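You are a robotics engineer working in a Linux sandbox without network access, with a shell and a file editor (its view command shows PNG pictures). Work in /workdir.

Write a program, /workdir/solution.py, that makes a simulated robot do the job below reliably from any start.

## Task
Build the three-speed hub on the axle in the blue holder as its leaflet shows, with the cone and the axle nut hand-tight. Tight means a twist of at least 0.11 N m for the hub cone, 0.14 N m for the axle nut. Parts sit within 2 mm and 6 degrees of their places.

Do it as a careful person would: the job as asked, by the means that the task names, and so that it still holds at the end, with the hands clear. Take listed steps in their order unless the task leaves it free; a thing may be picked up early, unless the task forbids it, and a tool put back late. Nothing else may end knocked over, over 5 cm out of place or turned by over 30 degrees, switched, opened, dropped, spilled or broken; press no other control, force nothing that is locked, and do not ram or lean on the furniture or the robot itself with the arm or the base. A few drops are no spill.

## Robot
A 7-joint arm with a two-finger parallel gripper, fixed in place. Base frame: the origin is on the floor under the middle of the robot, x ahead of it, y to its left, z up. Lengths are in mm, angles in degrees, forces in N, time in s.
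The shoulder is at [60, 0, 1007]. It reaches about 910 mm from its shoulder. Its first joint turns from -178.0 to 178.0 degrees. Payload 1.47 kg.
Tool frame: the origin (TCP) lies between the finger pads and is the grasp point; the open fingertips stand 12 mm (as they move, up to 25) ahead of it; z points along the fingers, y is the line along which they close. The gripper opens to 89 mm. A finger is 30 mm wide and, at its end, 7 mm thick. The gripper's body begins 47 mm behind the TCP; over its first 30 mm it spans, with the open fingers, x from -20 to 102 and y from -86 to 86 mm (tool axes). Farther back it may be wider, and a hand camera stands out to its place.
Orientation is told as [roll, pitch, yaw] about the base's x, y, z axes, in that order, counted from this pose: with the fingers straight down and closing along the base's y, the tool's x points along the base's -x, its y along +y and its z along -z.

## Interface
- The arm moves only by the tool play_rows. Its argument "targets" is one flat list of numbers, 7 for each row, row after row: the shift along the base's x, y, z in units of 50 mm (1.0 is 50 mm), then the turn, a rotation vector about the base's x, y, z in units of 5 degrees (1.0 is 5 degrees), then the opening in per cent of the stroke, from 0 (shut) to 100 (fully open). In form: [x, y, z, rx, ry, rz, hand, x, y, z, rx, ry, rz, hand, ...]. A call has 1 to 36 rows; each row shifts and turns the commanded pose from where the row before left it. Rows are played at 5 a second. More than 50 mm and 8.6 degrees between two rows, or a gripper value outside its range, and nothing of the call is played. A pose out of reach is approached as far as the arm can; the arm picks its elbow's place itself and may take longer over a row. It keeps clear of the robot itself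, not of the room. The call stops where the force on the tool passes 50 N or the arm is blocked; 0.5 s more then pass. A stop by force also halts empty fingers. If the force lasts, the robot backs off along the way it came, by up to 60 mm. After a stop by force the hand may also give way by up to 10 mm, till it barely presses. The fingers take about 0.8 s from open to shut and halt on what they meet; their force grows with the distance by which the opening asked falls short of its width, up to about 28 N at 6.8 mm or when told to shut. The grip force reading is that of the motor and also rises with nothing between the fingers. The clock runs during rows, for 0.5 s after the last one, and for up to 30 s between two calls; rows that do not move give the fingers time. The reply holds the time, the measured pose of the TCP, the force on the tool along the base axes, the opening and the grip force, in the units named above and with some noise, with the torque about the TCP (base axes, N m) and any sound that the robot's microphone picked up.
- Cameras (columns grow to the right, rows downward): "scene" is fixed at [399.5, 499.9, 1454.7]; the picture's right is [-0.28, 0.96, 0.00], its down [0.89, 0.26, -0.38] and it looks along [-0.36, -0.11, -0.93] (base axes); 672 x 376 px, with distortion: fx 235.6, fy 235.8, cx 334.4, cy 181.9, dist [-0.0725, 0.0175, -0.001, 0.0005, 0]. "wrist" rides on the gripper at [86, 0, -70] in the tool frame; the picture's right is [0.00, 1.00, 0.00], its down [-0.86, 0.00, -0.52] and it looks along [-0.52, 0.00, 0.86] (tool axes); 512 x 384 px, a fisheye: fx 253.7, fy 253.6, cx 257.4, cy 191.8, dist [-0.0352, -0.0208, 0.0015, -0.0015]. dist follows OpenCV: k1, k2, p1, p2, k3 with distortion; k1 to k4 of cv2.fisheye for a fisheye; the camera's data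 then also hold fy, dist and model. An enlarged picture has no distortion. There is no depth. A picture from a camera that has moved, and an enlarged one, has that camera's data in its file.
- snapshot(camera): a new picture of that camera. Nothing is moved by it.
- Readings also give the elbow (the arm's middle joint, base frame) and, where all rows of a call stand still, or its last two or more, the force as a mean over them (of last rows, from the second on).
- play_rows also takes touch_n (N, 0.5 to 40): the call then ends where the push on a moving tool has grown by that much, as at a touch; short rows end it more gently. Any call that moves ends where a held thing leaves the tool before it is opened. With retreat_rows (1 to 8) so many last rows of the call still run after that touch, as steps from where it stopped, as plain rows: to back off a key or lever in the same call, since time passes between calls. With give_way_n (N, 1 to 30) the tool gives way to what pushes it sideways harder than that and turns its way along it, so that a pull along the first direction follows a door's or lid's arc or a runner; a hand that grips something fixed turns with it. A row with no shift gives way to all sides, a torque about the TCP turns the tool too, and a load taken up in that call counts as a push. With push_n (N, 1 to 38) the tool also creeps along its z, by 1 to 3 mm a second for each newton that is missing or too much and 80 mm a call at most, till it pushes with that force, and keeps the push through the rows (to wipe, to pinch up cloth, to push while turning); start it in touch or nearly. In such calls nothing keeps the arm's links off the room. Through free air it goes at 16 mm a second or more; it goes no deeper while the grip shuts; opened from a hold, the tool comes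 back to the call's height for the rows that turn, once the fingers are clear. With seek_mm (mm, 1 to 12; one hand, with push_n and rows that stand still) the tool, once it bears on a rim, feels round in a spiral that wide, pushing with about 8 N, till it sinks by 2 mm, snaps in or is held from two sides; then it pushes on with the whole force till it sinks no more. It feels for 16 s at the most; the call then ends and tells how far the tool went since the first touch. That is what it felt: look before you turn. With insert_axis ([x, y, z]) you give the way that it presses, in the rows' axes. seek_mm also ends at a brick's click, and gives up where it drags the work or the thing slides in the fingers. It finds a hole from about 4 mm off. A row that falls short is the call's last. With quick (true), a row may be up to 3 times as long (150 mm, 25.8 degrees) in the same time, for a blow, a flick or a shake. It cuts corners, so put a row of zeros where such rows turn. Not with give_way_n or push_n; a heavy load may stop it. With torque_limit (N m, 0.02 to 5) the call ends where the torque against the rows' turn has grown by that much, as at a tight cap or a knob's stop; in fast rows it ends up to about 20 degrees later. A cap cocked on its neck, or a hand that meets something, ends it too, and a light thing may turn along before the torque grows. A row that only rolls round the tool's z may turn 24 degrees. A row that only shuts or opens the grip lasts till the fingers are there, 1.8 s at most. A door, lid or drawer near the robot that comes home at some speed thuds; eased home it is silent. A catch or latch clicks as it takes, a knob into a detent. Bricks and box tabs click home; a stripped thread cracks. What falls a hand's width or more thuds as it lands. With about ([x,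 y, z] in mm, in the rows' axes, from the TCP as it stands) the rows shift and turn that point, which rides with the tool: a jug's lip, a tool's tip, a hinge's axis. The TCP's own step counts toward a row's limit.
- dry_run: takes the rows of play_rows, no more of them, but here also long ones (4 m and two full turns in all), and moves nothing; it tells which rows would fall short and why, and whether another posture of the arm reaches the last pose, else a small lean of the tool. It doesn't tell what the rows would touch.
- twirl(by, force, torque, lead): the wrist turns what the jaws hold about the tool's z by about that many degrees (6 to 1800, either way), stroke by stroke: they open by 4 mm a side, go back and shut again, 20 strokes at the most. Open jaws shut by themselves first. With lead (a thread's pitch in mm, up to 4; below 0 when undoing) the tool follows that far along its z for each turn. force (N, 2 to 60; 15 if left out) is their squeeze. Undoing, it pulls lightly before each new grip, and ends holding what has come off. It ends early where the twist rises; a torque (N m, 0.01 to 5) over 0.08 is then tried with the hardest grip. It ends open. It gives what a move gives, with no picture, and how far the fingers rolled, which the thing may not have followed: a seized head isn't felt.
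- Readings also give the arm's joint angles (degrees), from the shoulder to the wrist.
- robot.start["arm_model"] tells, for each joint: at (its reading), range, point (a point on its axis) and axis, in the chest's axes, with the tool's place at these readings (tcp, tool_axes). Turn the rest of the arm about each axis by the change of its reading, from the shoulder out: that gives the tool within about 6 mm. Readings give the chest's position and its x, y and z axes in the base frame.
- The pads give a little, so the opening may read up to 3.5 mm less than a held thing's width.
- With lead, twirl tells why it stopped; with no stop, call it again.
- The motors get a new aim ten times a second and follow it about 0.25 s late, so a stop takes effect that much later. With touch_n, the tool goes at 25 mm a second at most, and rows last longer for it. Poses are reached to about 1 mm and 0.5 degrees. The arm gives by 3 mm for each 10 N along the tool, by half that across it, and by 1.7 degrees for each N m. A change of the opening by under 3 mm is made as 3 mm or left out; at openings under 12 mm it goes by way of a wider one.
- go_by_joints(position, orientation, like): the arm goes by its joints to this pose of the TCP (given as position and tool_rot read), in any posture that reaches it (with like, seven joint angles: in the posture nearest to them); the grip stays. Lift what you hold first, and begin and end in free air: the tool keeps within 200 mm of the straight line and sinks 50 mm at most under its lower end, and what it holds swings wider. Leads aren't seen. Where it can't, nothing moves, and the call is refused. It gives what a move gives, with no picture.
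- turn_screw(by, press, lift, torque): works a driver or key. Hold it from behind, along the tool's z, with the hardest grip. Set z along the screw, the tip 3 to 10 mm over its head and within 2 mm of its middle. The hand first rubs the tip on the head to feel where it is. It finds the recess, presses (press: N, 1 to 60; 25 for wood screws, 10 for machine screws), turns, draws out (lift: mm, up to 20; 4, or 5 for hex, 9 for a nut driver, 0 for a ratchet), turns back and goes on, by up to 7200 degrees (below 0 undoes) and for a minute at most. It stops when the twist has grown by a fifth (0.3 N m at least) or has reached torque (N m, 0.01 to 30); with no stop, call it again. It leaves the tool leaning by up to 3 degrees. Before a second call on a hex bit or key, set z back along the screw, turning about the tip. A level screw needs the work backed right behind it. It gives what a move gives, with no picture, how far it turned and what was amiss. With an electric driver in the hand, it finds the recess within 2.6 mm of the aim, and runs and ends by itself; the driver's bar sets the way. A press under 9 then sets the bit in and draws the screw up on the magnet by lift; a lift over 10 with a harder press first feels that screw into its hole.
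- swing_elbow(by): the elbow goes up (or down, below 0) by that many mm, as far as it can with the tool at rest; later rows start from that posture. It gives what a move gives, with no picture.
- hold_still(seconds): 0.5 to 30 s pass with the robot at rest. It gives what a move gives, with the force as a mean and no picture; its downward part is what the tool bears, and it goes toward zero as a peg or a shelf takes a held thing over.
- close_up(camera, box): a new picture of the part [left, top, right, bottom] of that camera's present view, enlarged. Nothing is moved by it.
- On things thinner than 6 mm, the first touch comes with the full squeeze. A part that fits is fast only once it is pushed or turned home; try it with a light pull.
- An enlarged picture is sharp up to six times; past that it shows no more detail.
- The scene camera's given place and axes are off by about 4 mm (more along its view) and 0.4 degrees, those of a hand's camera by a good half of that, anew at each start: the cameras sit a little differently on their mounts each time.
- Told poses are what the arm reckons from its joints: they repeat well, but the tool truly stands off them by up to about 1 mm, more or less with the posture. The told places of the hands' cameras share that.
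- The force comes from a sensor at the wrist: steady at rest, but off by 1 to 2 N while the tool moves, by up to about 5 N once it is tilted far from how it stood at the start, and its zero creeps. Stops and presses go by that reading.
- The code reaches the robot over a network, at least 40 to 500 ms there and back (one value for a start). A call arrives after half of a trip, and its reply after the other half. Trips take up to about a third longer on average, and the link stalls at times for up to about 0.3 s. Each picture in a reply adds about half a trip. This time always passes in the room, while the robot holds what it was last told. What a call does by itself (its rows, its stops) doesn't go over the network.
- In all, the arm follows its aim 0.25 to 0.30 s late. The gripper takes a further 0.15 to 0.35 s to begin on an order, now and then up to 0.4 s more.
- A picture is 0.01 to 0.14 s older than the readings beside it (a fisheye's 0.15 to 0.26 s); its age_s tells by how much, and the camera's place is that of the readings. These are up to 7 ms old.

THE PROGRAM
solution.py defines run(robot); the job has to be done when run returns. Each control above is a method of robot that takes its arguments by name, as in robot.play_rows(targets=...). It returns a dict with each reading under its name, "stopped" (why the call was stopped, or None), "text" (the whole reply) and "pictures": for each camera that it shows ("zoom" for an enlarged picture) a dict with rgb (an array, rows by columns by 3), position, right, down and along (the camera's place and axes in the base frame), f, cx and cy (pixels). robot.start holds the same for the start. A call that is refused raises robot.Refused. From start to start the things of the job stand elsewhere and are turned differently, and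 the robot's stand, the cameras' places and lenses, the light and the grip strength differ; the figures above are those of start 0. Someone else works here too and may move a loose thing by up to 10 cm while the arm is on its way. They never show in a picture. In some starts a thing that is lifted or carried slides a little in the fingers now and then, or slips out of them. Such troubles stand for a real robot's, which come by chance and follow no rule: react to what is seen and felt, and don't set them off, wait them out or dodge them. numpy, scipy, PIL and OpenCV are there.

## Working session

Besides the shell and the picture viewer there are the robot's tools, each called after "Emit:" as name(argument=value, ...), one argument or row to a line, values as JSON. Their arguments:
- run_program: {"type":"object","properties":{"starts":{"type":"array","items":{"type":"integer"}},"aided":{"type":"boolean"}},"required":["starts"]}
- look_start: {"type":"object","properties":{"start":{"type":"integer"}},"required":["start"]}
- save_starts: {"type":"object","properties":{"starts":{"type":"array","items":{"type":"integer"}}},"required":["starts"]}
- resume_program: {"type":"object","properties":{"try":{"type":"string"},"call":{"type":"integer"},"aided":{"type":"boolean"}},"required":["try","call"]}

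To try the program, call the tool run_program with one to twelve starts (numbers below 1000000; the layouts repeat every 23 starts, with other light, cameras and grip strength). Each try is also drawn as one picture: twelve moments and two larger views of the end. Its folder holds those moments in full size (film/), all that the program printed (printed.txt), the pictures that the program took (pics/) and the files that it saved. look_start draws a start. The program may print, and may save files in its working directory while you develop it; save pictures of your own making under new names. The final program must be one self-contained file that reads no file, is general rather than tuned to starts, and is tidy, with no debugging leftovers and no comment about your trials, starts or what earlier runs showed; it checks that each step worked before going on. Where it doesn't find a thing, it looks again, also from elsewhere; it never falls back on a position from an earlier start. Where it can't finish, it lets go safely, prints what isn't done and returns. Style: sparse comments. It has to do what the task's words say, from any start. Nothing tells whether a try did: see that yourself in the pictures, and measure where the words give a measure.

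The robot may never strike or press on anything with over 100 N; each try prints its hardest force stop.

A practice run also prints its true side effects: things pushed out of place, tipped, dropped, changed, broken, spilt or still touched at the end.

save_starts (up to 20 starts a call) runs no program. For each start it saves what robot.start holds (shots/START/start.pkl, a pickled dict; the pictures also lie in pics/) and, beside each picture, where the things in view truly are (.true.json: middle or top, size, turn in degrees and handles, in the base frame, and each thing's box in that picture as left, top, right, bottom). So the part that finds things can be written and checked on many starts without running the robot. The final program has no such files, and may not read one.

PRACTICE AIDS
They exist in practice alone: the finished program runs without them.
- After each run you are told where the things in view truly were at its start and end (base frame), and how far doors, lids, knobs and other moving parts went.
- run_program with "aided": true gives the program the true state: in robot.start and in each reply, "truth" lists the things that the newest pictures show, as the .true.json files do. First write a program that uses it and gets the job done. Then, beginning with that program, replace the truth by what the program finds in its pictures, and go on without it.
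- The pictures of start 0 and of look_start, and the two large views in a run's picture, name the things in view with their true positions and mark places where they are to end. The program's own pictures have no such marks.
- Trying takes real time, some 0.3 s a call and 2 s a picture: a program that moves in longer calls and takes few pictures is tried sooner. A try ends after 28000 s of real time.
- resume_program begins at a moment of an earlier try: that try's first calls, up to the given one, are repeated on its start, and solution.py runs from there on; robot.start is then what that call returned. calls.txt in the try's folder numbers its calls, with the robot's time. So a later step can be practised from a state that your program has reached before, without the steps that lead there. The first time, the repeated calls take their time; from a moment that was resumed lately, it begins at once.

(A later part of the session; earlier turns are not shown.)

```bash
cd /workdir; cd dev; ls; wc -l src/*; cat src/00_head.py src/05_log.py src/10_shape.py src/20_parts.py
```

```text
build.py
cal.py
cam.py
data.py
dims.py
dims2.py
ed.py
kin.py
lg.sh
lib.py
m.py
mock.py
mt.py
resume.py
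src
t_a.py
t_b.py
t_cal.py
t_survey.py
x0.py
x1.py
x2.py
x3.py
x4.py
x5.py
x6.py
x7.py
x8.py
x9.py
   63 src/00_head.py
   28 src/05_log.py
   96 src/10_shape.py
  124 src/20_parts.py
  210 src/30_vision.py
  206 src/40_arm.py
  223 src/50_find.py
  235 src/70_bench.py
  207 src/80_hand.py
  264 src/90_build.py
 1656 total
"""Builds the three-speed hub on the axle in the blue holder, in the order of its leaflet.

Lengths are in mm and angles in degrees. A part's pose is [x, y, z of its foot, yaw, lean about x, lean about y].
"""
from functools import cached_property

import cv2
import numpy as np
from scipy.ndimage import map_coordinates, maximum_filter1d
from scipy.optimize import least_squares
from scipy.spatial.transform import Rotation

UP = np.array([0.0, 0.0, 1.0])
OVER = np.diag([1.0, -1.0, -1.0])


def vec(*values):
    return np.array(values, float)


def turn(rotvec):
    return Rotation.from_rotvec(rotvec, degrees=True).as_matrix()


def turn_between(start, end):
    return Rotation.from_matrix(end @ start.T).as_rotvec(degrees=True)


def wrap(angle, period=360.0):
    return (angle + period / 2) % period - period / 2


def bearing(v):
    return np.degrees(np.arctan2(v[1], v[0]))


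def heading(angle):
    return vec(np.cos(np.radians(angle)), np.sin(np.radians(angle)), 0)


def apart(a, b):
    return np.hypot(a[0] - b[0], a[1] - b[1])


def axes_of(pose):
    return turn([pose[4], pose[5], 0]) @ turn([0, 0, pose[3]])


def raised(pose, by):
    return pose + vec(0, 0, by, 0, 0, 0)


def lean_of(pose):
    return np.hypot(pose[4], pose[5])


def pose_from(origin, axes):
    hinge = np.cross(UP, axes[:, 2])
    size = np.linalg.norm(hinge)
    lean = (hinge / size if size > 1e-9 else vec(1, 0, 0)) * np.degrees(np.arctan2(size, axes[2, 2]))
    return vec(*origin, bearing(turn(-lean) @ axes[:, 0]), lean[0], lean[1])


_LOG = []


def log(*items):
    if not _LOG:
        _LOG.append(open("log.txt", "w"))
    def show(item):
        if isinstance(item, (np.ndarray, list, tuple)):
            return "[" + " ".join(show(v) for v in item) + "]"
        return f"{item:.2f}" if isinstance(item, (float, np.floating)) else str(item)
    print(*map(show, items), file=_LOG[0], flush=True)


def checkpoint(b):
    import pickle
    plain = lambda p: (p.name, p.pose.tolist(), float(p.score))
    state = {k: v for k, v in b.__dict__.items() if k not in ("arm", "loose", "stack", "held", "fixtures")}
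    state.update(loose=[plain(p) for p in b.loose], stack=[plain(p) for p in b.stack], held=b.held and plain(b.held),
                 fixtures=np.uint16(b.fixtures))
    arm = {k: getattr(b.arm, k) for k in ("mount", "aim", "aim_axes", "opening", "held_width", "camera_places", "camera_facings")}
    pickle.dump((state, arm), open("state_%07.1f.pkl" % b.arm.reply["time"], "wb"))
    return "t=%.1f" % b.arm.reply["time"]


def truly(b, name):
    return [(t["centre"], t["yaw"], t["tilt"]) for t in b.arm.reply.get("truth", []) if t["name"] == name]


# ---- Shapes ----

def circle(radius, at=(0, 0)):
    a = np.linspace(0, 2 * np.pi, 120, endpoint=False)
    return np.c_[np.cos(a), np.sin(a)] * radius + at


def repeated(corners, count):
    return np.vstack([np.array(corners) @ turn([0, 0, 360 * k / count])[:2, :2].T for k in range(count)])


def teeth(count, root, tip, root_width, tip_width):
    return repeated([(root, -root_width / 2), (tip, -tip_width / 2), (tip, tip_width / 2), (root, root_width / 2)],
                    count)


def hexagon(flats, at=(0, 0)):
    return repeated([(flats / 2, flats / 12 ** 0.5)], 6) + at


class Shape:
    """Edge model: rims are (radius or outline, z); tubes (bore, radius, foot, top[, x, y]) give sides and hide.
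    Rims in under show only from below; a shape without them is the same either way up."""

    def __init__(self, rims, tubes, fold=0, spacing=0.8, under=()):
        self.fold = fold
        self.reversible = not under
        self.spacing = spacing
        self.tubes = np.array([(*tube, 0, 0)[:6] for tube in tubes], float)
        points, tangents = [], []
        for outline, z in [*rims, *under]:
            ring = circle(outline) if np.isscalar(outline) else outline
            steps = np.roll(ring, -1, 0) - ring
            lengths = np.linalg.norm(steps, axis=1)
            ends = np.cumsum(lengths)
            count = int(ends[-1] / spacing)
            along = (np.arange(count) + 0.5) * ends[-1] / count
            i = np.searchsorted(ends, along)
            way = steps[i] / lengths[i, None]
            points.append(np.c_[ring[i] + way * (along - ends[i] + lengths[i])[:, None], np.full(count, z)])
            tangents.append(np.c_[way, np.zeros(count)])
        self.points, self.tangents = np.vstack(points), np.vstack(tangents)
        self.under = np.arange(len(self.points)) >= sum(map(len, points[:len(rims)]))
        self.radius = np.hypot(*self.points[:, :2].T).max()
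        self.height = self.points[:, 2].max()

    def hides(self, points, eye):
        """Which of the points the shape hides from the eye, all in its own frame."""
        rays = eye - points
        rays /= np.linalg.norm(rays, axis=1)[:, None]
        rise = np.where(np.abs(rays[:, 2]) < 1e-6, 1e-6, rays[:, 2])
        flat = (rays[:, :2] ** 2).sum(1) + 1e-12
        hidden = np.zeros(len(points), bool)
        for bore, radius, foot, top, x, y in self.tubes:
            off = points[:, :2] - (x, y)
            middle = -(off * rays[:, :2]).sum(1) / flat
            miss = (off ** 2).sum(1) - flat * middle ** 2
            outer = np.sqrt(np.maximum((radius - 0.1) ** 2 - miss, 0) / flat)
            inner = np.sqrt(np.maximum((bore + 0.1) ** 2 - miss, 0) / flat)
            levels = (np.array([[foot + 0.1], [top - 0.1]]) - points[:, 2]) / rise
            first, last = np.maximum(levels.min(0), 0), levels.max(0)
            for enter, leave in ((middle - outer, middle - inner), (middle + inner, middle + outer)):
                hidden |= np.minimum(leave, last) > np.maximum(enter, first) + 0.02
        return hidden

    def middle(self, pose):
        return pose[:3] + axes_of(pose)[:, 2] * self.height / 2

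    def centred(self, middle, axes):
        return pose_from(middle - axes[:, 2] * self.height / 2, axes)

    def upturned(self, pose):
        return self.centred(self.middle(pose), axes_of(pose) @ OVER)

    def edges(self, eye):
        """Points and tangents of the edges that the eye sees."""
        if self.reversible and eye[2] < self.height / 2:
            points, tangents = self.edges(eye @ OVER + self.height * UP)
            return points @ OVER + self.height * UP, tangents @ OVER
        facing = ~self.under | (eye[2] < self.points[:, 2])
        points, tangents = [self.points[facing]], [self.tangents[facing]]
        for _, radius, foot, top, x, y in self.tubes:
            to_eye = eye[:2] - (x, y)
            distance = np.linalg.norm(to_eye)
            heights = np.arange(foot + 0.8, top - 0.6, self.spacing * max(1, abs(eye[2] - top) / distance))
            if distance < radius + 15 or not len(heights):
                continue
            for side in (-1, 1):
                at = vec(x, y, 0) + radius * heading(bearing(to_eye) + side * np.degrees(np.arccos(radius / distance)))
                points.append(at + heights[:, None] * UP)
                tangents.append(np.tile(UP, (len(heights), 1)))
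        points, tangents = np.vstack(points), np.vstack(tangents)
        seen = ~self.hides(points, eye)
        return points[seen], tangents[seen]


AXLE_TOP = 151.0
PINS = [14.85 * heading(120 * k)[:2] for k in range(3)]
SPROCKET = teeth(18, 33.7, 38.3, 8.7, 3.8)
CORNERS = np.array([(1, 1), (-1, 1), (-1, -1), (1, -1)])
CROSS = repeated([(9.1, -2.95), (16.9, -2.95), (16.9, 2.95), (9.1, 2.95), (7.7, 5.8), (5.8, 7.7)], 4)

HOLDER = Shape([(3.35, AXLE_TOP), (4.7, 149), (11, 45.8), (11, 36), (4.6, 119.5), (CORNERS * (33.9, 47.9), 7)]
               + [(hexagon(9.8)[:, ::-1] + at, 11.3) for at in CORNERS * (25, 39)],
               [(0, 4.6, 50, 119.5), (0, 4.7, 119.5, 149), (0, 3.8, 149, 150), (0, 11, 36, 45.8)], fold=2)
PIN_TIPS = Shape([(circle(1, at), 21.75) for at in PINS], [(0, 2.03, 14.5, 20.6, *at) for at in PINS],
                 fold=3, spacing=0.25)
AXLE_TIP = Shape([(3.35, 0), (4.7, -2)], [(0, 4.7, -22, -2), (0, 3.8, -2, -1)], spacing=0.5)

SHAPES = {
    "small ball cage": Shape([(12.45, 3.1), (6.9, 3.1), (12.45, 1.8)], [(6.9, 12.45, 1.8, 3.1)], spacing=0.5),
    "sprocket driver": Shape([(14.9, 26.2), (5, 26.2), (18.85, 13.3), (14.9, 13.3), (SPROCKET, 2.9)],
                             [(5, 14.9, 13.3, 26.2), (0, 18.85, 2.9, 13.3), (0, 36.5, 0.5, 2.9)],
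                             fold=18, under=[(SPROCKET, 0), (13, 0)]),
    "large ball cage": Shape([(22.15, 3.95), (15.45, 3.95), (22.15, 2.05), (15.45, 2.05)], [(15.45, 22.15, 2.05, 3.95)]),
    "ball ring": Shape([(25.35, 15), (15.45, 15), (28.7, 9.6), (28.7, 0)],
                       [(15.45, 25.35, 9.6, 15), (22.6, 28.7, 0, 9.6)],
                       under=[(22.6, 0), (15.45, 9.6)]),
    "clutch sleeve": Shape([(7.45, 10.6), (7.45, 0.3), (5.85, 11), (5.15, 10)],
                           [(5.15, 7.45, 0, 10), (5.85, 7.45, 10, 10.6)], spacing=0.5),
    "sliding clutch": Shape([(CROSS, 0), (CROSS, 7.85), (5.7, 7.85), (5.05, 7.4)],
                            [(5.05, 9.6, 0, 7.4)] + [(0, 2.9, 0, 7.5, *(r * heading(90 * k)[:2]))
                                                     for k in range(4) for r in (10.5, 14)], fold=4),
    "planet carrier": Shape([(24.7, 2.65), (24.7, 0), (21.65, 5.9), (5.1, 5.9)]
                            + [(circle(r, at), z) for at in PINS for r, z in ((1, 21.75), (2.03, 5.9))],
                            [(5.1, 24.7, 0, 2.65), (5.1, 21.65, 2.65, 5.9)] + [(0, 2.03, 5.9, 20.2, *at) for at in PINS],
                            fold=3, spacing=0.6, under=[(5.1, 0)]),
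    "sun gear": Shape([(teeth(16, 6.45, 8, 2, 0.6), z) for z in (0, 9)] + [(5.9, 9), (5.05, 8.25)],
                      [(5.05, 7.7, 0, 8.25)], fold=16, spacing=0.4),
    "planet gear": Shape([(teeth(14, 5.6, 7.2, 2.1, 0.6), 9), (3.05, 9), (2.25, 8.2)], [(2.25, 7.1, 0, 8.2)],
                         fold=14, spacing=0.4),
    "gear ring": Shape([(25.05, 11.6), (25.05, 0.3), (23.25, 11.6)], [(22.3, 25.05, 0, 11.6)]),
    "carrier cover": Shape([(20.35, 3.1), (20.35, 0), (10, 10.3), (5.1, 10.3)] + [(circle(2.45, at), 3.1) for at in PINS],
                           [(5.1, 20.35, 0, 3.1), (5.1, 10, 3.1, 10.3)],
                           fold=3, spacing=0.6, under=[(5.1, 0)] + [(circle(2.45, at), 0) for at in PINS]),
    "thrust washer": Shape([(10.95, 2.3), (5.05, 2.3), (10.95, 0.4)], [(5.05, 10.95, 0.4, 2.3)], spacing=0.5),
    "hub shell": Shape([(17.9, 67.3), (14.4, 67.3), (12.95, 66), (28.5, 57), (36.2, 53.8), (36.2, 52.2), (36.2, 6.3),
                        (36.2, 4.6)],
                       [(12.95, 17.9, 57, 66), (14.4, 17.9, 66, 67.3), (0, 28.5, 53.8, 57), (0, 36.2, 52.2, 53.8),
                        (0, 28.4, 0, 52.2), (0, 36.2, 4.6, 6.3)], spacing=1.2, under=[(28.4, 0), (25.7, 0)]),
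    "hub cone": Shape([(11.35, 14.5), (11.35, 4), (4.95, 14.3)], [(4.95, 11.35, 4, 14.5), (4.95, 6.4, 0, 4)],
                      spacing=0.5, under=[(6.4, 0), (5.1, 0), (6.4, 4)]),
    "lock washer": Shape([(9.95, 1.7), (5, 1.7), (9.95, 0.3)], [(5, 9.95, 0.3, 1.7)], spacing=0.5),
    "axle nut": Shape([(hexagon(16.95), 7.75), (hexagon(16.95), 0), (4.95, 7.75)], [(4.95, 8.45, 0, 7.75)],
                      fold=6, spacing=0.5),
}


# Colour, the ring that it shows (inner, outer, z), least agreement of edges and of colour.
LOOKS = {
    "hub shell": ("steel", (5, 36, 55), 0.42, 0.5),
    "sprocket driver": ("grey", (5, 36, 3), 0.36, 0.4),
    "ball ring": ("steel", (15.5, 28, 12), 0.46, 0.55),
    "planet carrier": ("steel", (5, 24.7, 4), 0.44, 0.55),
    "gear ring": ("black", (22, 25.5, 11), 0.39, 0.3),
    "large ball cage": ("balls", (15.5, 22, 4), 0.33, 0.3),
    "carrier cover": ("steel", (5, 20.3, 3), 0.53, 0.6),
    "sliding clutch": ("black", (5, 13, 7.8), 0.3, 0.45),
    "small ball cage": ("balls", (7, 12.5, 3), 0.26, 0.3),
    "hub cone": ("black", (3, 11.4, 12), 0.5, 0.45),
    "thrust washer": ("red", (5, 11, 2), 0.5, 0.6),
    "lock washer": ("steel", (5, 10, 2), 0.58, 0.6),
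    "axle nut": ("steel", (5, 9, 7.7), 0.47, 0.45),
    "clutch sleeve": ("copper", (5, 7.5, 11), 0.5, 0.3),
    "sun gear": ("black", (4, 8, 7), 0.18, 0.35),
    "planet gear": ("gold", (2.3, 7, 9), 0.15, 0.45),
}

# Width at which it is held; heights over its foot of the fingers' lowest corner and of their edge at the grip.
HOLDS = {
    "small ball cage": (25, -2.5, -0.8),
    "sprocket driver": (30, 14.5, 17),
    "large ball cage": (44.3, 0.2, 0.8),
    "ball ring": (57.5, 1.2, 3),
    "clutch sleeve": (15, 1.2, 3),
    "sliding clutch": (33.8, 0.8, 2),
    "planet carrier": (49.5, 0.2, 0.7),
    "sun gear": (15.5, 1, 2.5),
    "planet gear": (14.3, 1, 2.5),
    "gear ring": (50, 1.2, 3),
    "carrier cover": (20, 3.7, 4.8),
    "thrust washer": (22, -3.5, -1.8),
    "hub shell": (36, 58, 59.5),
    "hub cone": (22.7, 5, 6.5),
    "lock washer": (20, -3.5, -1.8),
    "axle nut": (17, 1, 2.2),
}
# Width and height of the rim by which a fallen part is held, where that is not the middle of its usual hold.
RIMS = {"sprocket driver": (76, 1.5), "ball ring": (57.5, 4.8), "planet carrier": (49.5, 1.3),
        "carrier cover": (40.7, 1.5), "hub shell": (72.4, 29), "hub cone": (22.7, 9.2)}
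PEG_TOP = 19.0
ON_PEGS = ("small ball cage", "thrust washer", "lock washer")


class Part:
    def __init__(self, name, pose, score=0.0):
        self.name, self.pose, self.score = name, pose, score
        self.shape = SHAPES[name]

    @property
    def middle(self):
        return self.shape.middle(self.pose)

    @property
    def hull(self):
        """Points all over the part."""
        ends = [np.c_[circle(radius * share, at)[::5], np.full(24, z)]
                for _, radius, foot, top, *at in self.shape.tubes for z in (foot, top) for share in (0.5, 1)]
        return np.vstack(ends + [self.shape.points[::5], np.zeros((1, 3))]) @ axes_of(self.pose).T + self.pose[:3]

    def in_view(self, view, margin):
        return view.shows(self.middle + np.c_[circle(self.shape.radius + margin), np.zeros(120)]).all()


def screen_of(pose, *tubes):
    """A test for the points that these tubes hide from an eye."""
    solid, axes = Shape([(1, 0)], tubes), axes_of(pose)
    return lambda points, eye: solid.hides((points - pose[:3]) @ axes, (eye - pose[:3]) @ axes)
```

```bash
cd /workdir/dev; cat src/30_vision.py src/40_arm.py
```

```text
# ---- Pictures ----

class View:
    """A picture with its camera; mount is the camera's true shift and turn off the told ones, in its own axes."""

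    def __init__(self, picture, mount=np.zeros(6)):
        self.picture = picture
        self.rgb = np.asarray(picture["rgb"])
        self.focal = picture["f"]
        self.centre = vec(picture["cx"], picture["cy"])
        told = np.array([picture["right"], picture["down"], picture["along"]], float).T
        self.told_axes = Rotation.from_matrix(told).as_matrix()
        self.screens = []
        self.fields = {}
        self.remount(mount)

    def remount(self, mount):
        self.eye = np.array(self.picture["position"], float) + self.told_axes @ mount[:3]
        self.axes = self.told_axes @ turn(mount[3:])

    def project(self, points):
        local = (points - self.eye) @ self.axes
        flat, depth = local[..., :2], local[..., 2:]
        k = self.picture.get("dist")
        if k is None:
            return self.centre + self.focal * flat / np.maximum(depth, 1e-3)
        side = np.linalg.norm(flat, axis=-1, keepdims=True) + 1e-9
        angle = np.arctan2(side, depth)
        r = angle if self.picture["model"] == "fisheye" else np.tan(np.minimum(angle, 1.3))
        r = np.where(angle < 1.2, r * (1 + k[0] * r ** 2 + k[1] * r ** 4), 9)
        return self.centre + self.focal * flat / side * r

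    def on_level(self, pixel, z):
        ray = self.axes @ vec(*((pixel - self.centre) / self.focal), 1)
        return self.eye + ray * (z - self.eye[2]) / ray[2]

    def middle_on(self, z):
        return self.on_level(np.array(self.rgb.shape[1::-1]) / 2, z)

    def scale_at(self, point):
        return self.focal / ((point - self.eye) @ self.axes[:, 2])

    def frames(self, points):
        pixels = self.project(points)
        return ((pixels > 3) & (pixels < np.array(self.rgb.shape[1::-1]) - 4)).all(-1)

    def shows(self, points):
        seen = self.frames(points)
        for screen in self.screens:
            seen &= ~screen(points, self.eye)
        return seen

    def sample(self, image, pixels):
        grid = np.asarray(pixels, np.float32)
        grid = grid if grid.ndim == 3 else grid[None]
        values = cv2.remap(image, grid, None, cv2.INTER_LINEAR, borderMode=cv2.BORDER_REPLICATE)
        return values if np.ndim(pixels) == 3 else values[0]

    @cached_property
    def tones(self):
        smooth = cv2.GaussianBlur(self.rgb.astype(np.float32), (0, 0), 0.7)
        return np.log(smooth + 20)

    def field(self, shrink):
        """Edge directions as doubled angles, of length near 1 on any clear edge."""
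        if shrink not in self.fields:
            image = cv2.GaussianBlur(self.tones, (0, 0), 0.5 * shrink)[::shrink, ::shrink]
            gx, gy = cv2.Scharr(image, -1, 1, 0) / 32, cv2.Scharr(image, -1, 0, 1) / 32
            xx, yy, xy = (gx * gx).mean(2), (gy * gy).mean(2), (gx * gy).mean(2)
            power = xx + yy
            floor = 0.012 ** 2 + 3 * np.median(power) + 0.35 * cv2.GaussianBlur(power, (0, 0), 1.5)
            self.fields[shrink] = np.dstack([xx - yy, 2 * xy]) / (power + floor)[..., None]
        return self.fields[shrink]

    def outline(self, shape, pose):
        """The shape's edges in this picture: own-frame points, pixels and normals."""
        axes = axes_of(pose)
        points, tangents = shape.edges((self.eye - pose[:3]) @ axes)
        world = points @ axes.T + pose[:3]
        seen = self.shows(world)
        pixels = self.project(world[seen])
        way = self.project(world[seen] + 0.1 * tangents[seen] @ axes.T) - pixels
        way /= np.linalg.norm(way, axis=1)[:, None] + 1e-9
        return points[seen], pixels, way[:, ::-1] * (1, -1)

    def shrink_at(self, point):
        return max(1, int(round(self.scale_at(point) / 3.5)))

    def agreement(self, shape, pose):
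        """Share of the shape's edges that the picture shows."""
        _, pixels, normals = self.outline(shape, pose)
        if len(pixels) < 20:
            return 0.0
        shrink = self.shrink_at(pose[:3])
        return float((self.sample(self.field(shrink), pixels / shrink) * doubled(normals)).sum(1).mean())

    def nearest_edges(self, pixels, normals, reach):
        """Distance along each normal to the best edge near by, and how clear that edge is."""
        steps = np.arange(-np.ceil(reach) - 1.5, np.ceil(reach) + 2, 0.5)
        lines = pixels[:, None] + steps[:, None] * normals[:, None]
        side = normals[:, None, ::-1] * (1, -1)
        profile = sum(self.sample(self.tones, lines + k * side) for k in (-1, 0, 1)) / 3
        slope = np.sqrt(((profile[:, 4:] - profile[:, :-4]) ** 2).mean(2)) / 2
        before, here, after, steps = slope[:, :-2], slope[:, 1:-1], slope[:, 2:], steps[3:-3]
        merit = np.sqrt(here) * ((here >= before) & (here > after)) * np.exp(-(steps / reach) ** 2)
        row, best = np.arange(len(pixels)), merit.argmax(1)
        before, here, after = before[row, best], here[row, best], after[row, best]
        fine = np.clip(0.25 * (after - before) / np.maximum(2 * here - before - after, 1e-6), -0.25, 0.25)
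        return steps[best] + fine, (merit[row, best] > 0) * here ** 2 / (here ** 2 + 0.025 ** 2)


def doubled(normals):
    return np.c_[normals[:, 0] ** 2 - normals[:, 1] ** 2, 2 * normals[:, 0] * normals[:, 1]].astype(np.float32)


def slide(view, shape, pose, reach):
    """Slides the shape over its level, up to reach; gives the best agreement and pose."""
    _, pixels, normals = view.outline(shape, pose)
    if len(pixels) < 20:
        return 0.0, pose
    middle = pose[:3] + axes_of(pose)[:, 2] * shape.points[:, 2].mean()
    shrink = view.shrink_at(middle)
    span = int(np.ceil(reach * view.scale_at(middle) / shrink))
    field = np.pad(view.field(shrink).transpose(2, 0, 1), ((0, 0), (span, span + 1), (span, span + 1)))
    size = 2 * span + 1
    total = np.zeros((size, size), np.float32)
    for (u, v), (a, b) in zip(np.rint(pixels / shrink).astype(int).tolist(), doubled(normals).tolist()):
        total += a * field[0, v:v + size, u:u + size] + b * field[1, v:v + size, u:u + size]
    v, u = np.unravel_index(total.argmax(), total.shape)
    moved = pose.copy()
    moved[:3] += view.on_level(view.project(middle) + shrink * vec(u - span, v - span), middle[2]) - middle
    return float(total[v, u]) / len(pixels), moved


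def adjust(sightings, start, slack, place, reaches=(0.7, 0.5, 0.35, 0.25, 0.25)):
    """Fits numbers to the edges of (view, shape) pairs. place(numbers) gives the pose for each pair;
    slack is how far each number is likely to be off its start."""
    slack = np.array(slack, float)
    numbers, free = np.array(start, float), np.flatnonzero(slack)
    for reach in reaches:
        marks, gaps, weights = [], [], []
        for (view, shape), pose in zip(sightings, place(numbers)):
            points, pixels, normals = view.outline(shape, pose)
            scale = view.scale_at(pose[:3])
            marks.append((view, points, normals / scale))
            if len(points):
                width = max(reach * scale, 1.2)
                gap, weight = view.nearest_edges(pixels, normals, 1.5 * width)
                gaps.append(gap / scale)
                weights.append(weight / (1 + (1.5 * gap / width) ** 2) ** 2)
        if not gaps:
            break

        def across(trial):
            return np.concatenate([(view.project(points @ axes_of(pose).T + pose[:3]) * normals).sum(1)
                                   for (view, points, normals), pose in zip(marks, place(trial))])

        base = across(numbers)
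        slopes = np.array([(across(numbers + 0.01 * np.eye(len(numbers))[i]) - base) / 0.01 for i in free])
        weighted = slopes * np.concatenate(weights) / 0.25 ** 2
        firm = slack[free] ** -2.0
        numbers[free] += np.linalg.solve(weighted @ slopes.T + np.diag(firm),
                                         weighted @ np.concatenate(gaps) + firm * (start - numbers)[free])
    place(numbers)
    return numbers


def refine(views, shape, pose, slack=(3, 3, 0, 5, 0, 0)):
    slack = np.array(slack) * (1, 1, 1, shape.fold > 0, 1, 1)
    pose = adjust([(view, shape) for view in views], pose, slack, lambda numbers: [numbers] * len(views))
    return np.mean([view.agreement(shape, pose) for view in views]), pose


def yaw_trials(shape, pose):
    if not shape.fold:
        return [pose]
    count = int(np.clip(2 * np.pi * shape.radius / shape.fold / 0.6, 5, 24))
    return [pose + vec(0, 0, 0, 360 / shape.fold * k / count, 0, 0) for k in range(count)]


def best_of(results):
    return max(results, key=lambda result: result[0])


def match(view, shape, pose, reach, any_yaw=True, slack=(3, 3, 0, 5, 0, 0)):
    trials = yaw_trials(shape, pose) if any_yaw else [pose]
    return refine([view], shape, best_of(slide(view, shape, trial, reach) for trial in trials)[1], slack)


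def solve_mount(views, shape, poses, level):
    """The camera mount under which all views agree on one pose of the shape on that level; gives both."""
    marks = shape.points[::10]
    seen = [view.project(marks @ axes_of(pose).T + pose[:3]) for view, pose in zip(views, poses)]
    start = np.r_[np.mean(poses, 0)[:2], level, poses[0][3], np.zeros(8)]
    slack = vec(20, 20, 0.01, 10, 0.1, 0.1, 2.5, 2.5, 2.5, 0.3, 0.3, 0.3)

    def place(numbers):
        for view in views:
            view.remount(numbers[6:])
        return [numbers[:6]] * len(views)

    def misfit(numbers):
        world = marks @ axes_of(place(numbers)[0]).T + numbers[:3]
        return np.concatenate([(view.project(world) - pixels).ravel() / 3 for view, pixels in zip(views, seen)]
                              + [(numbers - start) / slack])

    numbers = adjust([(view, shape) for view in views], least_squares(misfit, start).x, slack, place)
    return numbers[6:], numbers[:6]


# ---- Arm ----

CAMERA = vec(86, 0, -70)
PALM = 47.0
STROKE = 88.8


class Trouble(Exception):
    """The job cannot go on."""


class Setback(Trouble):
    """Something went amiss that another attempt may put right."""


def tip_reach(width):
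    """How far the fingertips stand ahead of the TCP at this opening."""
    return np.sqrt(54.67 ** 2 - ((width - 18.8) / 2) ** 2) - 29.87


def hand_axes(facing, lean=0.0):
    """Fingers down with the camera on the side of facing; lean swings the fingertips to that side."""
    return turn([0, 0, facing]) @ turn([0, -lean, 0]) @ OVER


def hand_points(width):
    """Points that fill the fingers, their links, the body and the camera, in the tool's frame."""
    tip, half = tip_reach(width), width / 2
    boxes = [((-15, half, tip - 8), (15, half + 7, tip), 3.5), ((-15, half, -25), (15, half + 16, tip - 8), 6),
             ((-15, half, -75), (15, 54 + 0.38 * width, -25), 9), ((-27, 0, -80), (30, 52, -PALM), 9),
             ((-58, 0, -120), (-30, 18, -81), 9), ((30, 0, -120), (108, 16, -64), 9), ((-45, 0, -290), (45, 52, -80), 15)]
    points = np.vstack([np.stack(np.meshgrid(*[np.linspace(a, b, int((b - a) / step) + 2) for a, b in zip(low, high)]),
                                 -1).reshape(-1, 3) for low, high, step in boxes])
    return np.vstack([points, points * (1, -1, 1)])


class Arm:
    def __init__(self, robot):
        self.robot = robot
        self.mount = np.zeros(6)
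        self.note(robot.start)
        self.aim, self.aim_axes = self.at.copy(), self.axes.copy()
        self.opening = STROKE
        self.held_width = 0.0
        self.lens, self.camera_places, self.camera_facings = robot.start["pictures"]["wrist"], [], []
        self.note_camera(View(self.lens))
        joints = np.array(robot.start["arm_model"]["point"])
        self.shoulder = joints[0] + robot.start["chest position"]
        self.span = np.linalg.norm(joints[3] - joints[1]) + np.linalg.norm(joints[5] - joints[3])
        hand = np.array(robot.start["arm_model"]["tcp"]) - joints[5]
        self.hand_length = abs(hand @ robot.start["arm_model"]["axis"][6])
        self.hand_offset = np.sqrt(hand @ hand - self.hand_length ** 2)

    def note(self, reply):
        self.reply = reply
        self.at = np.array(reply["position"], float)
        self.axes = Rotation.from_euler("xyz", reply["tool_rot"], degrees=True).as_matrix() @ hand_axes(180)
        self.force = np.array(reply["force"], float)
        self.twist = reply["ft_torque"][2]
        self.width = reply["grip_width"]
        self.joints = reply["joint angles"]
        self.stopped = reply["stopped"]

    def note_camera(self, view):
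        self.camera_places.append((view.picture["position"] - self.at) @ self.axes)
        self.camera_facings.append(self.axes.T @ view.told_axes)

    def call(self, control, **arguments):
        """Runs a control after which the commanded pose is where the tool stands."""
        self.note(getattr(self.robot, control)(**arguments))
        self.aim, self.aim_axes = self.at.copy(), self.axes.copy()

    def outward(self, point):
        return bearing(point[:2] - self.shoulder[:2])

    def wrist_angle(self, at, axes):
        return wrap(self.outward(at - self.hand_length * axes[:, 2]) - bearing(axes[:, 1]) - 90)

    def wrist(self, at, axes):
        flange = at - self.hand_length * axes[:, 2]
        inward = np.cross(axes[:, 2], np.cross(self.shoulder - flange, axes[:, 2]))
        return flange + self.hand_offset * inward / (np.linalg.norm(inward) + 1e-6)

    def stretch(self, at, axes):
        return np.linalg.norm(self.wrist(at, axes) - self.shoulder)

    def reaches(self, at, axes, spare=6.0):
        return (apart(self.wrist(at, axes), self.shoulder) > 190 and self.stretch(at, axes) < self.span - spare
                and abs(self.wrist_angle(at, axes)) < 160)

    def steady(self, at, axes):
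        """A hand that leans in line with the forearm puts a bent arm near a singular posture."""
        aside = abs(wrap(bearing(axes[:, 2]) - self.outward(at)))
        return abs(axes[2, 0]) < 0.15 or (aside <= 100 and (aside >= 55 or apart(at, self.shoulder) > 630))

    def forearm_points(self, at, axes):
        wrist = self.wrist(at, axes)
        way = (self.shoulder - wrist) / self.stretch(at, axes)
        underside = [55 * (np.cross(way, UP) * np.sin(a) - UP * np.cos(a)) for a in np.linspace(-1.5, 1.5, 13)]
        return (wrist + np.arange(-50, 200, 12)[:, None, None] * way + underside).reshape(-1, 3)

    def within_reach(self, at, axes):
        while self.stretch(at, axes) > self.span - 12:
            at = at - 3 * heading(self.outward(at))
        return at

    def follow(self, poses, step=40.0, rest=0, **options):
        """Plays straight rows through (position, axes) poses; tells whether the call was stopped."""
        rows, at, axes = [], self.aim, self.aim_axes
        hand = float(np.clip(100 * self.opening / STROKE, 0, 100))
        for next_at, next_axes in poses:
            shift, swing = next_at - at, turn_between(axes, next_axes)
            count = int(max(1, np.ceil(np.linalg.norm(shift) / step), np.ceil(np.linalg.norm(swing) / 8)))
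            rows += [[*(shift / count / 50), *(swing / count / 5), hand]] * count
            at, axes = next_at, next_axes
        rows += [[0, 0, 0, 0, 0, 0, hand]] * rest
        for batch in np.array_split(rows, -(-len(rows) // 36)):
            self.note(self.robot.play_rows(targets=batch.ravel().tolist(), **options))
            if self.stopped:
                break
        if self.stopped and shift.any():
            at = at + shift * ((self.at - at) @ shift) / (shift @ shift)
        if (np.linalg.norm(self.at - at) > 4 or np.linalg.norm(turn_between(self.axes, axes)) > 2
                or "the measured one" in (self.stopped or "")):
            at, axes = self.at, self.axes
        self.aim, self.aim_axes = np.array(at, float), axes
        if self.held_width and (self.width < self.held_width - 3.5 or "left the tool" in (self.stopped or "")):
            self.held_width = 0.0
            raise Setback("the part slipped from the fingers")
        return bool(self.stopped)

    def move(self, at, axes=None, **options):
        return self.follow([(np.array(at, float), self.aim_axes if axes is None else axes)], **options)

    def shift(self, by, **options):
        return self.move(self.aim + by, **options)

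    def trust_readings(self, share):
        self.aim = self.aim + share * (self.at - self.aim)
        self.aim_axes = turn(share * turn_between(self.aim_axes, self.axes)) @ self.aim_axes

    def swing_to(self, start, end, count=1):
        """Poses between two poses that turn the wrist the way its range allows, and mostly while it leans little."""
        (at, axes), (end_at, end_axes) = start, end
        facing, end_facing = bearing(axes[:, 1]) + 90, bearing(end_axes[:, 1]) + 90
        lean, end_lean = np.degrees(np.arcsin([axes[2, 0], end_axes[2, 0]]))
        rough = (wrap(self.outward(end_at) - self.outward(at))
                 + self.wrist_angle(at, axes) - self.wrist_angle(end_at, end_axes))
        swing = rough + wrap(end_facing - facing - rough)
        early = np.clip((abs(end_lean) - abs(lean)) / 40, -1, 1)
        pace = np.hypot(swing * (1 + abs(early)), end_lean - lean)
        count = int(max(count, np.linalg.norm(end_at - at) // 30 + 1, pace // 7.5 + 1))
        return [(at + (end_at - at) * k, hand_axes(facing + swing * k * (1 + early * (1 - k)), lean + (end_lean - lean) * k))
                for k in np.arange(1, count) / count] + [end]

    def grip(self, opening):
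        self.opening = float(np.clip(opening, 0, STROKE))
        self.move(self.aim, rest=2)

    def settle(self, at, axes, within=0.3, tries=8):
        """Comes down on a pose until it stands there; the joints stick at shorter steps."""
        bias = np.zeros(3)
        for attempt in range(tries):
            dodge = heading(self.outward(at) + 90) * 2.0 * (attempt > 0)
            self.follow([(at + bias + dodge + 3 * UP, axes), (at + bias + 1.5 * UP, axes), (at + bias, axes)], rest=1)
            if apart(self.at, at) < within * (1 + attempt / tries):
                break
            bias -= (self.at - at) / (attempt + 1.5)

    def snapshot(self, camera):
        return View(self.robot.snapshot(camera=camera)["pictures"][camera], self.mount * (camera == "wrist"))

    def look(self, points, margin):
        """An enlarged wrist picture round these points; the tool's pose is taken anew from its camera."""
        place, facing = np.mean(self.camera_places, 0), Rotation.from_matrix(self.camera_facings).mean().as_matrix()
        camera_axes = self.axes @ facing
        wide = View(dict(self.lens, position=self.at + self.axes @ place, right=camera_axes[:, 0],
                         down=camera_axes[:, 1], along=camera_axes[:, 2]), self.mount)
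        rim = np.vstack([camera_axes.T[:2], -camera_axes.T[:2]]) * margin
        pixels = wide.project((np.atleast_2d(points)[:, None] + rim).reshape(-1, 3))
        middle, half = (pixels.min(0) + pixels.max(0)) / 2, max(np.ptp(pixels, axis=0).max() / 2, 42)
        size = np.array(wide.rgb.shape[1::-1])
        middle = np.clip(middle, 30, size - 30)
        box = [int(v) for v in (*np.maximum(middle - half, 0), *np.minimum(middle + half, size))]
        view = View(self.robot.close_up(camera="wrist", box=box)["pictures"]["zoom"], self.mount)
        self.note_camera(view)
        self.axes = view.told_axes @ facing.T
        self.at = view.picture["position"] - self.axes @ place
        view.screens.append(self.finger_screen())
        return view

    def finger_screen(self):
        at, axes, half, tip = self.at, self.axes, self.width / 2, tip_reach(self.width)

        def hides(points, eye):
            start = (points - at) @ axes
            rays = (eye - at) @ axes - start + 1e-9
            hidden = np.zeros(points.shape[:-1], bool)
            for near, far in ((half - 0.3, half + 14), (-half + 0.3, -half - 14)):
                a, b = (vec(-16.5, near, -60) - start) / rays, (vec(16.5, far, tip + 0.5) - start) / rays
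                hidden |= np.maximum(a, b).min(-1) > np.maximum(np.minimum(a, b).max(-1), 0)
            return hidden

        return hides
```

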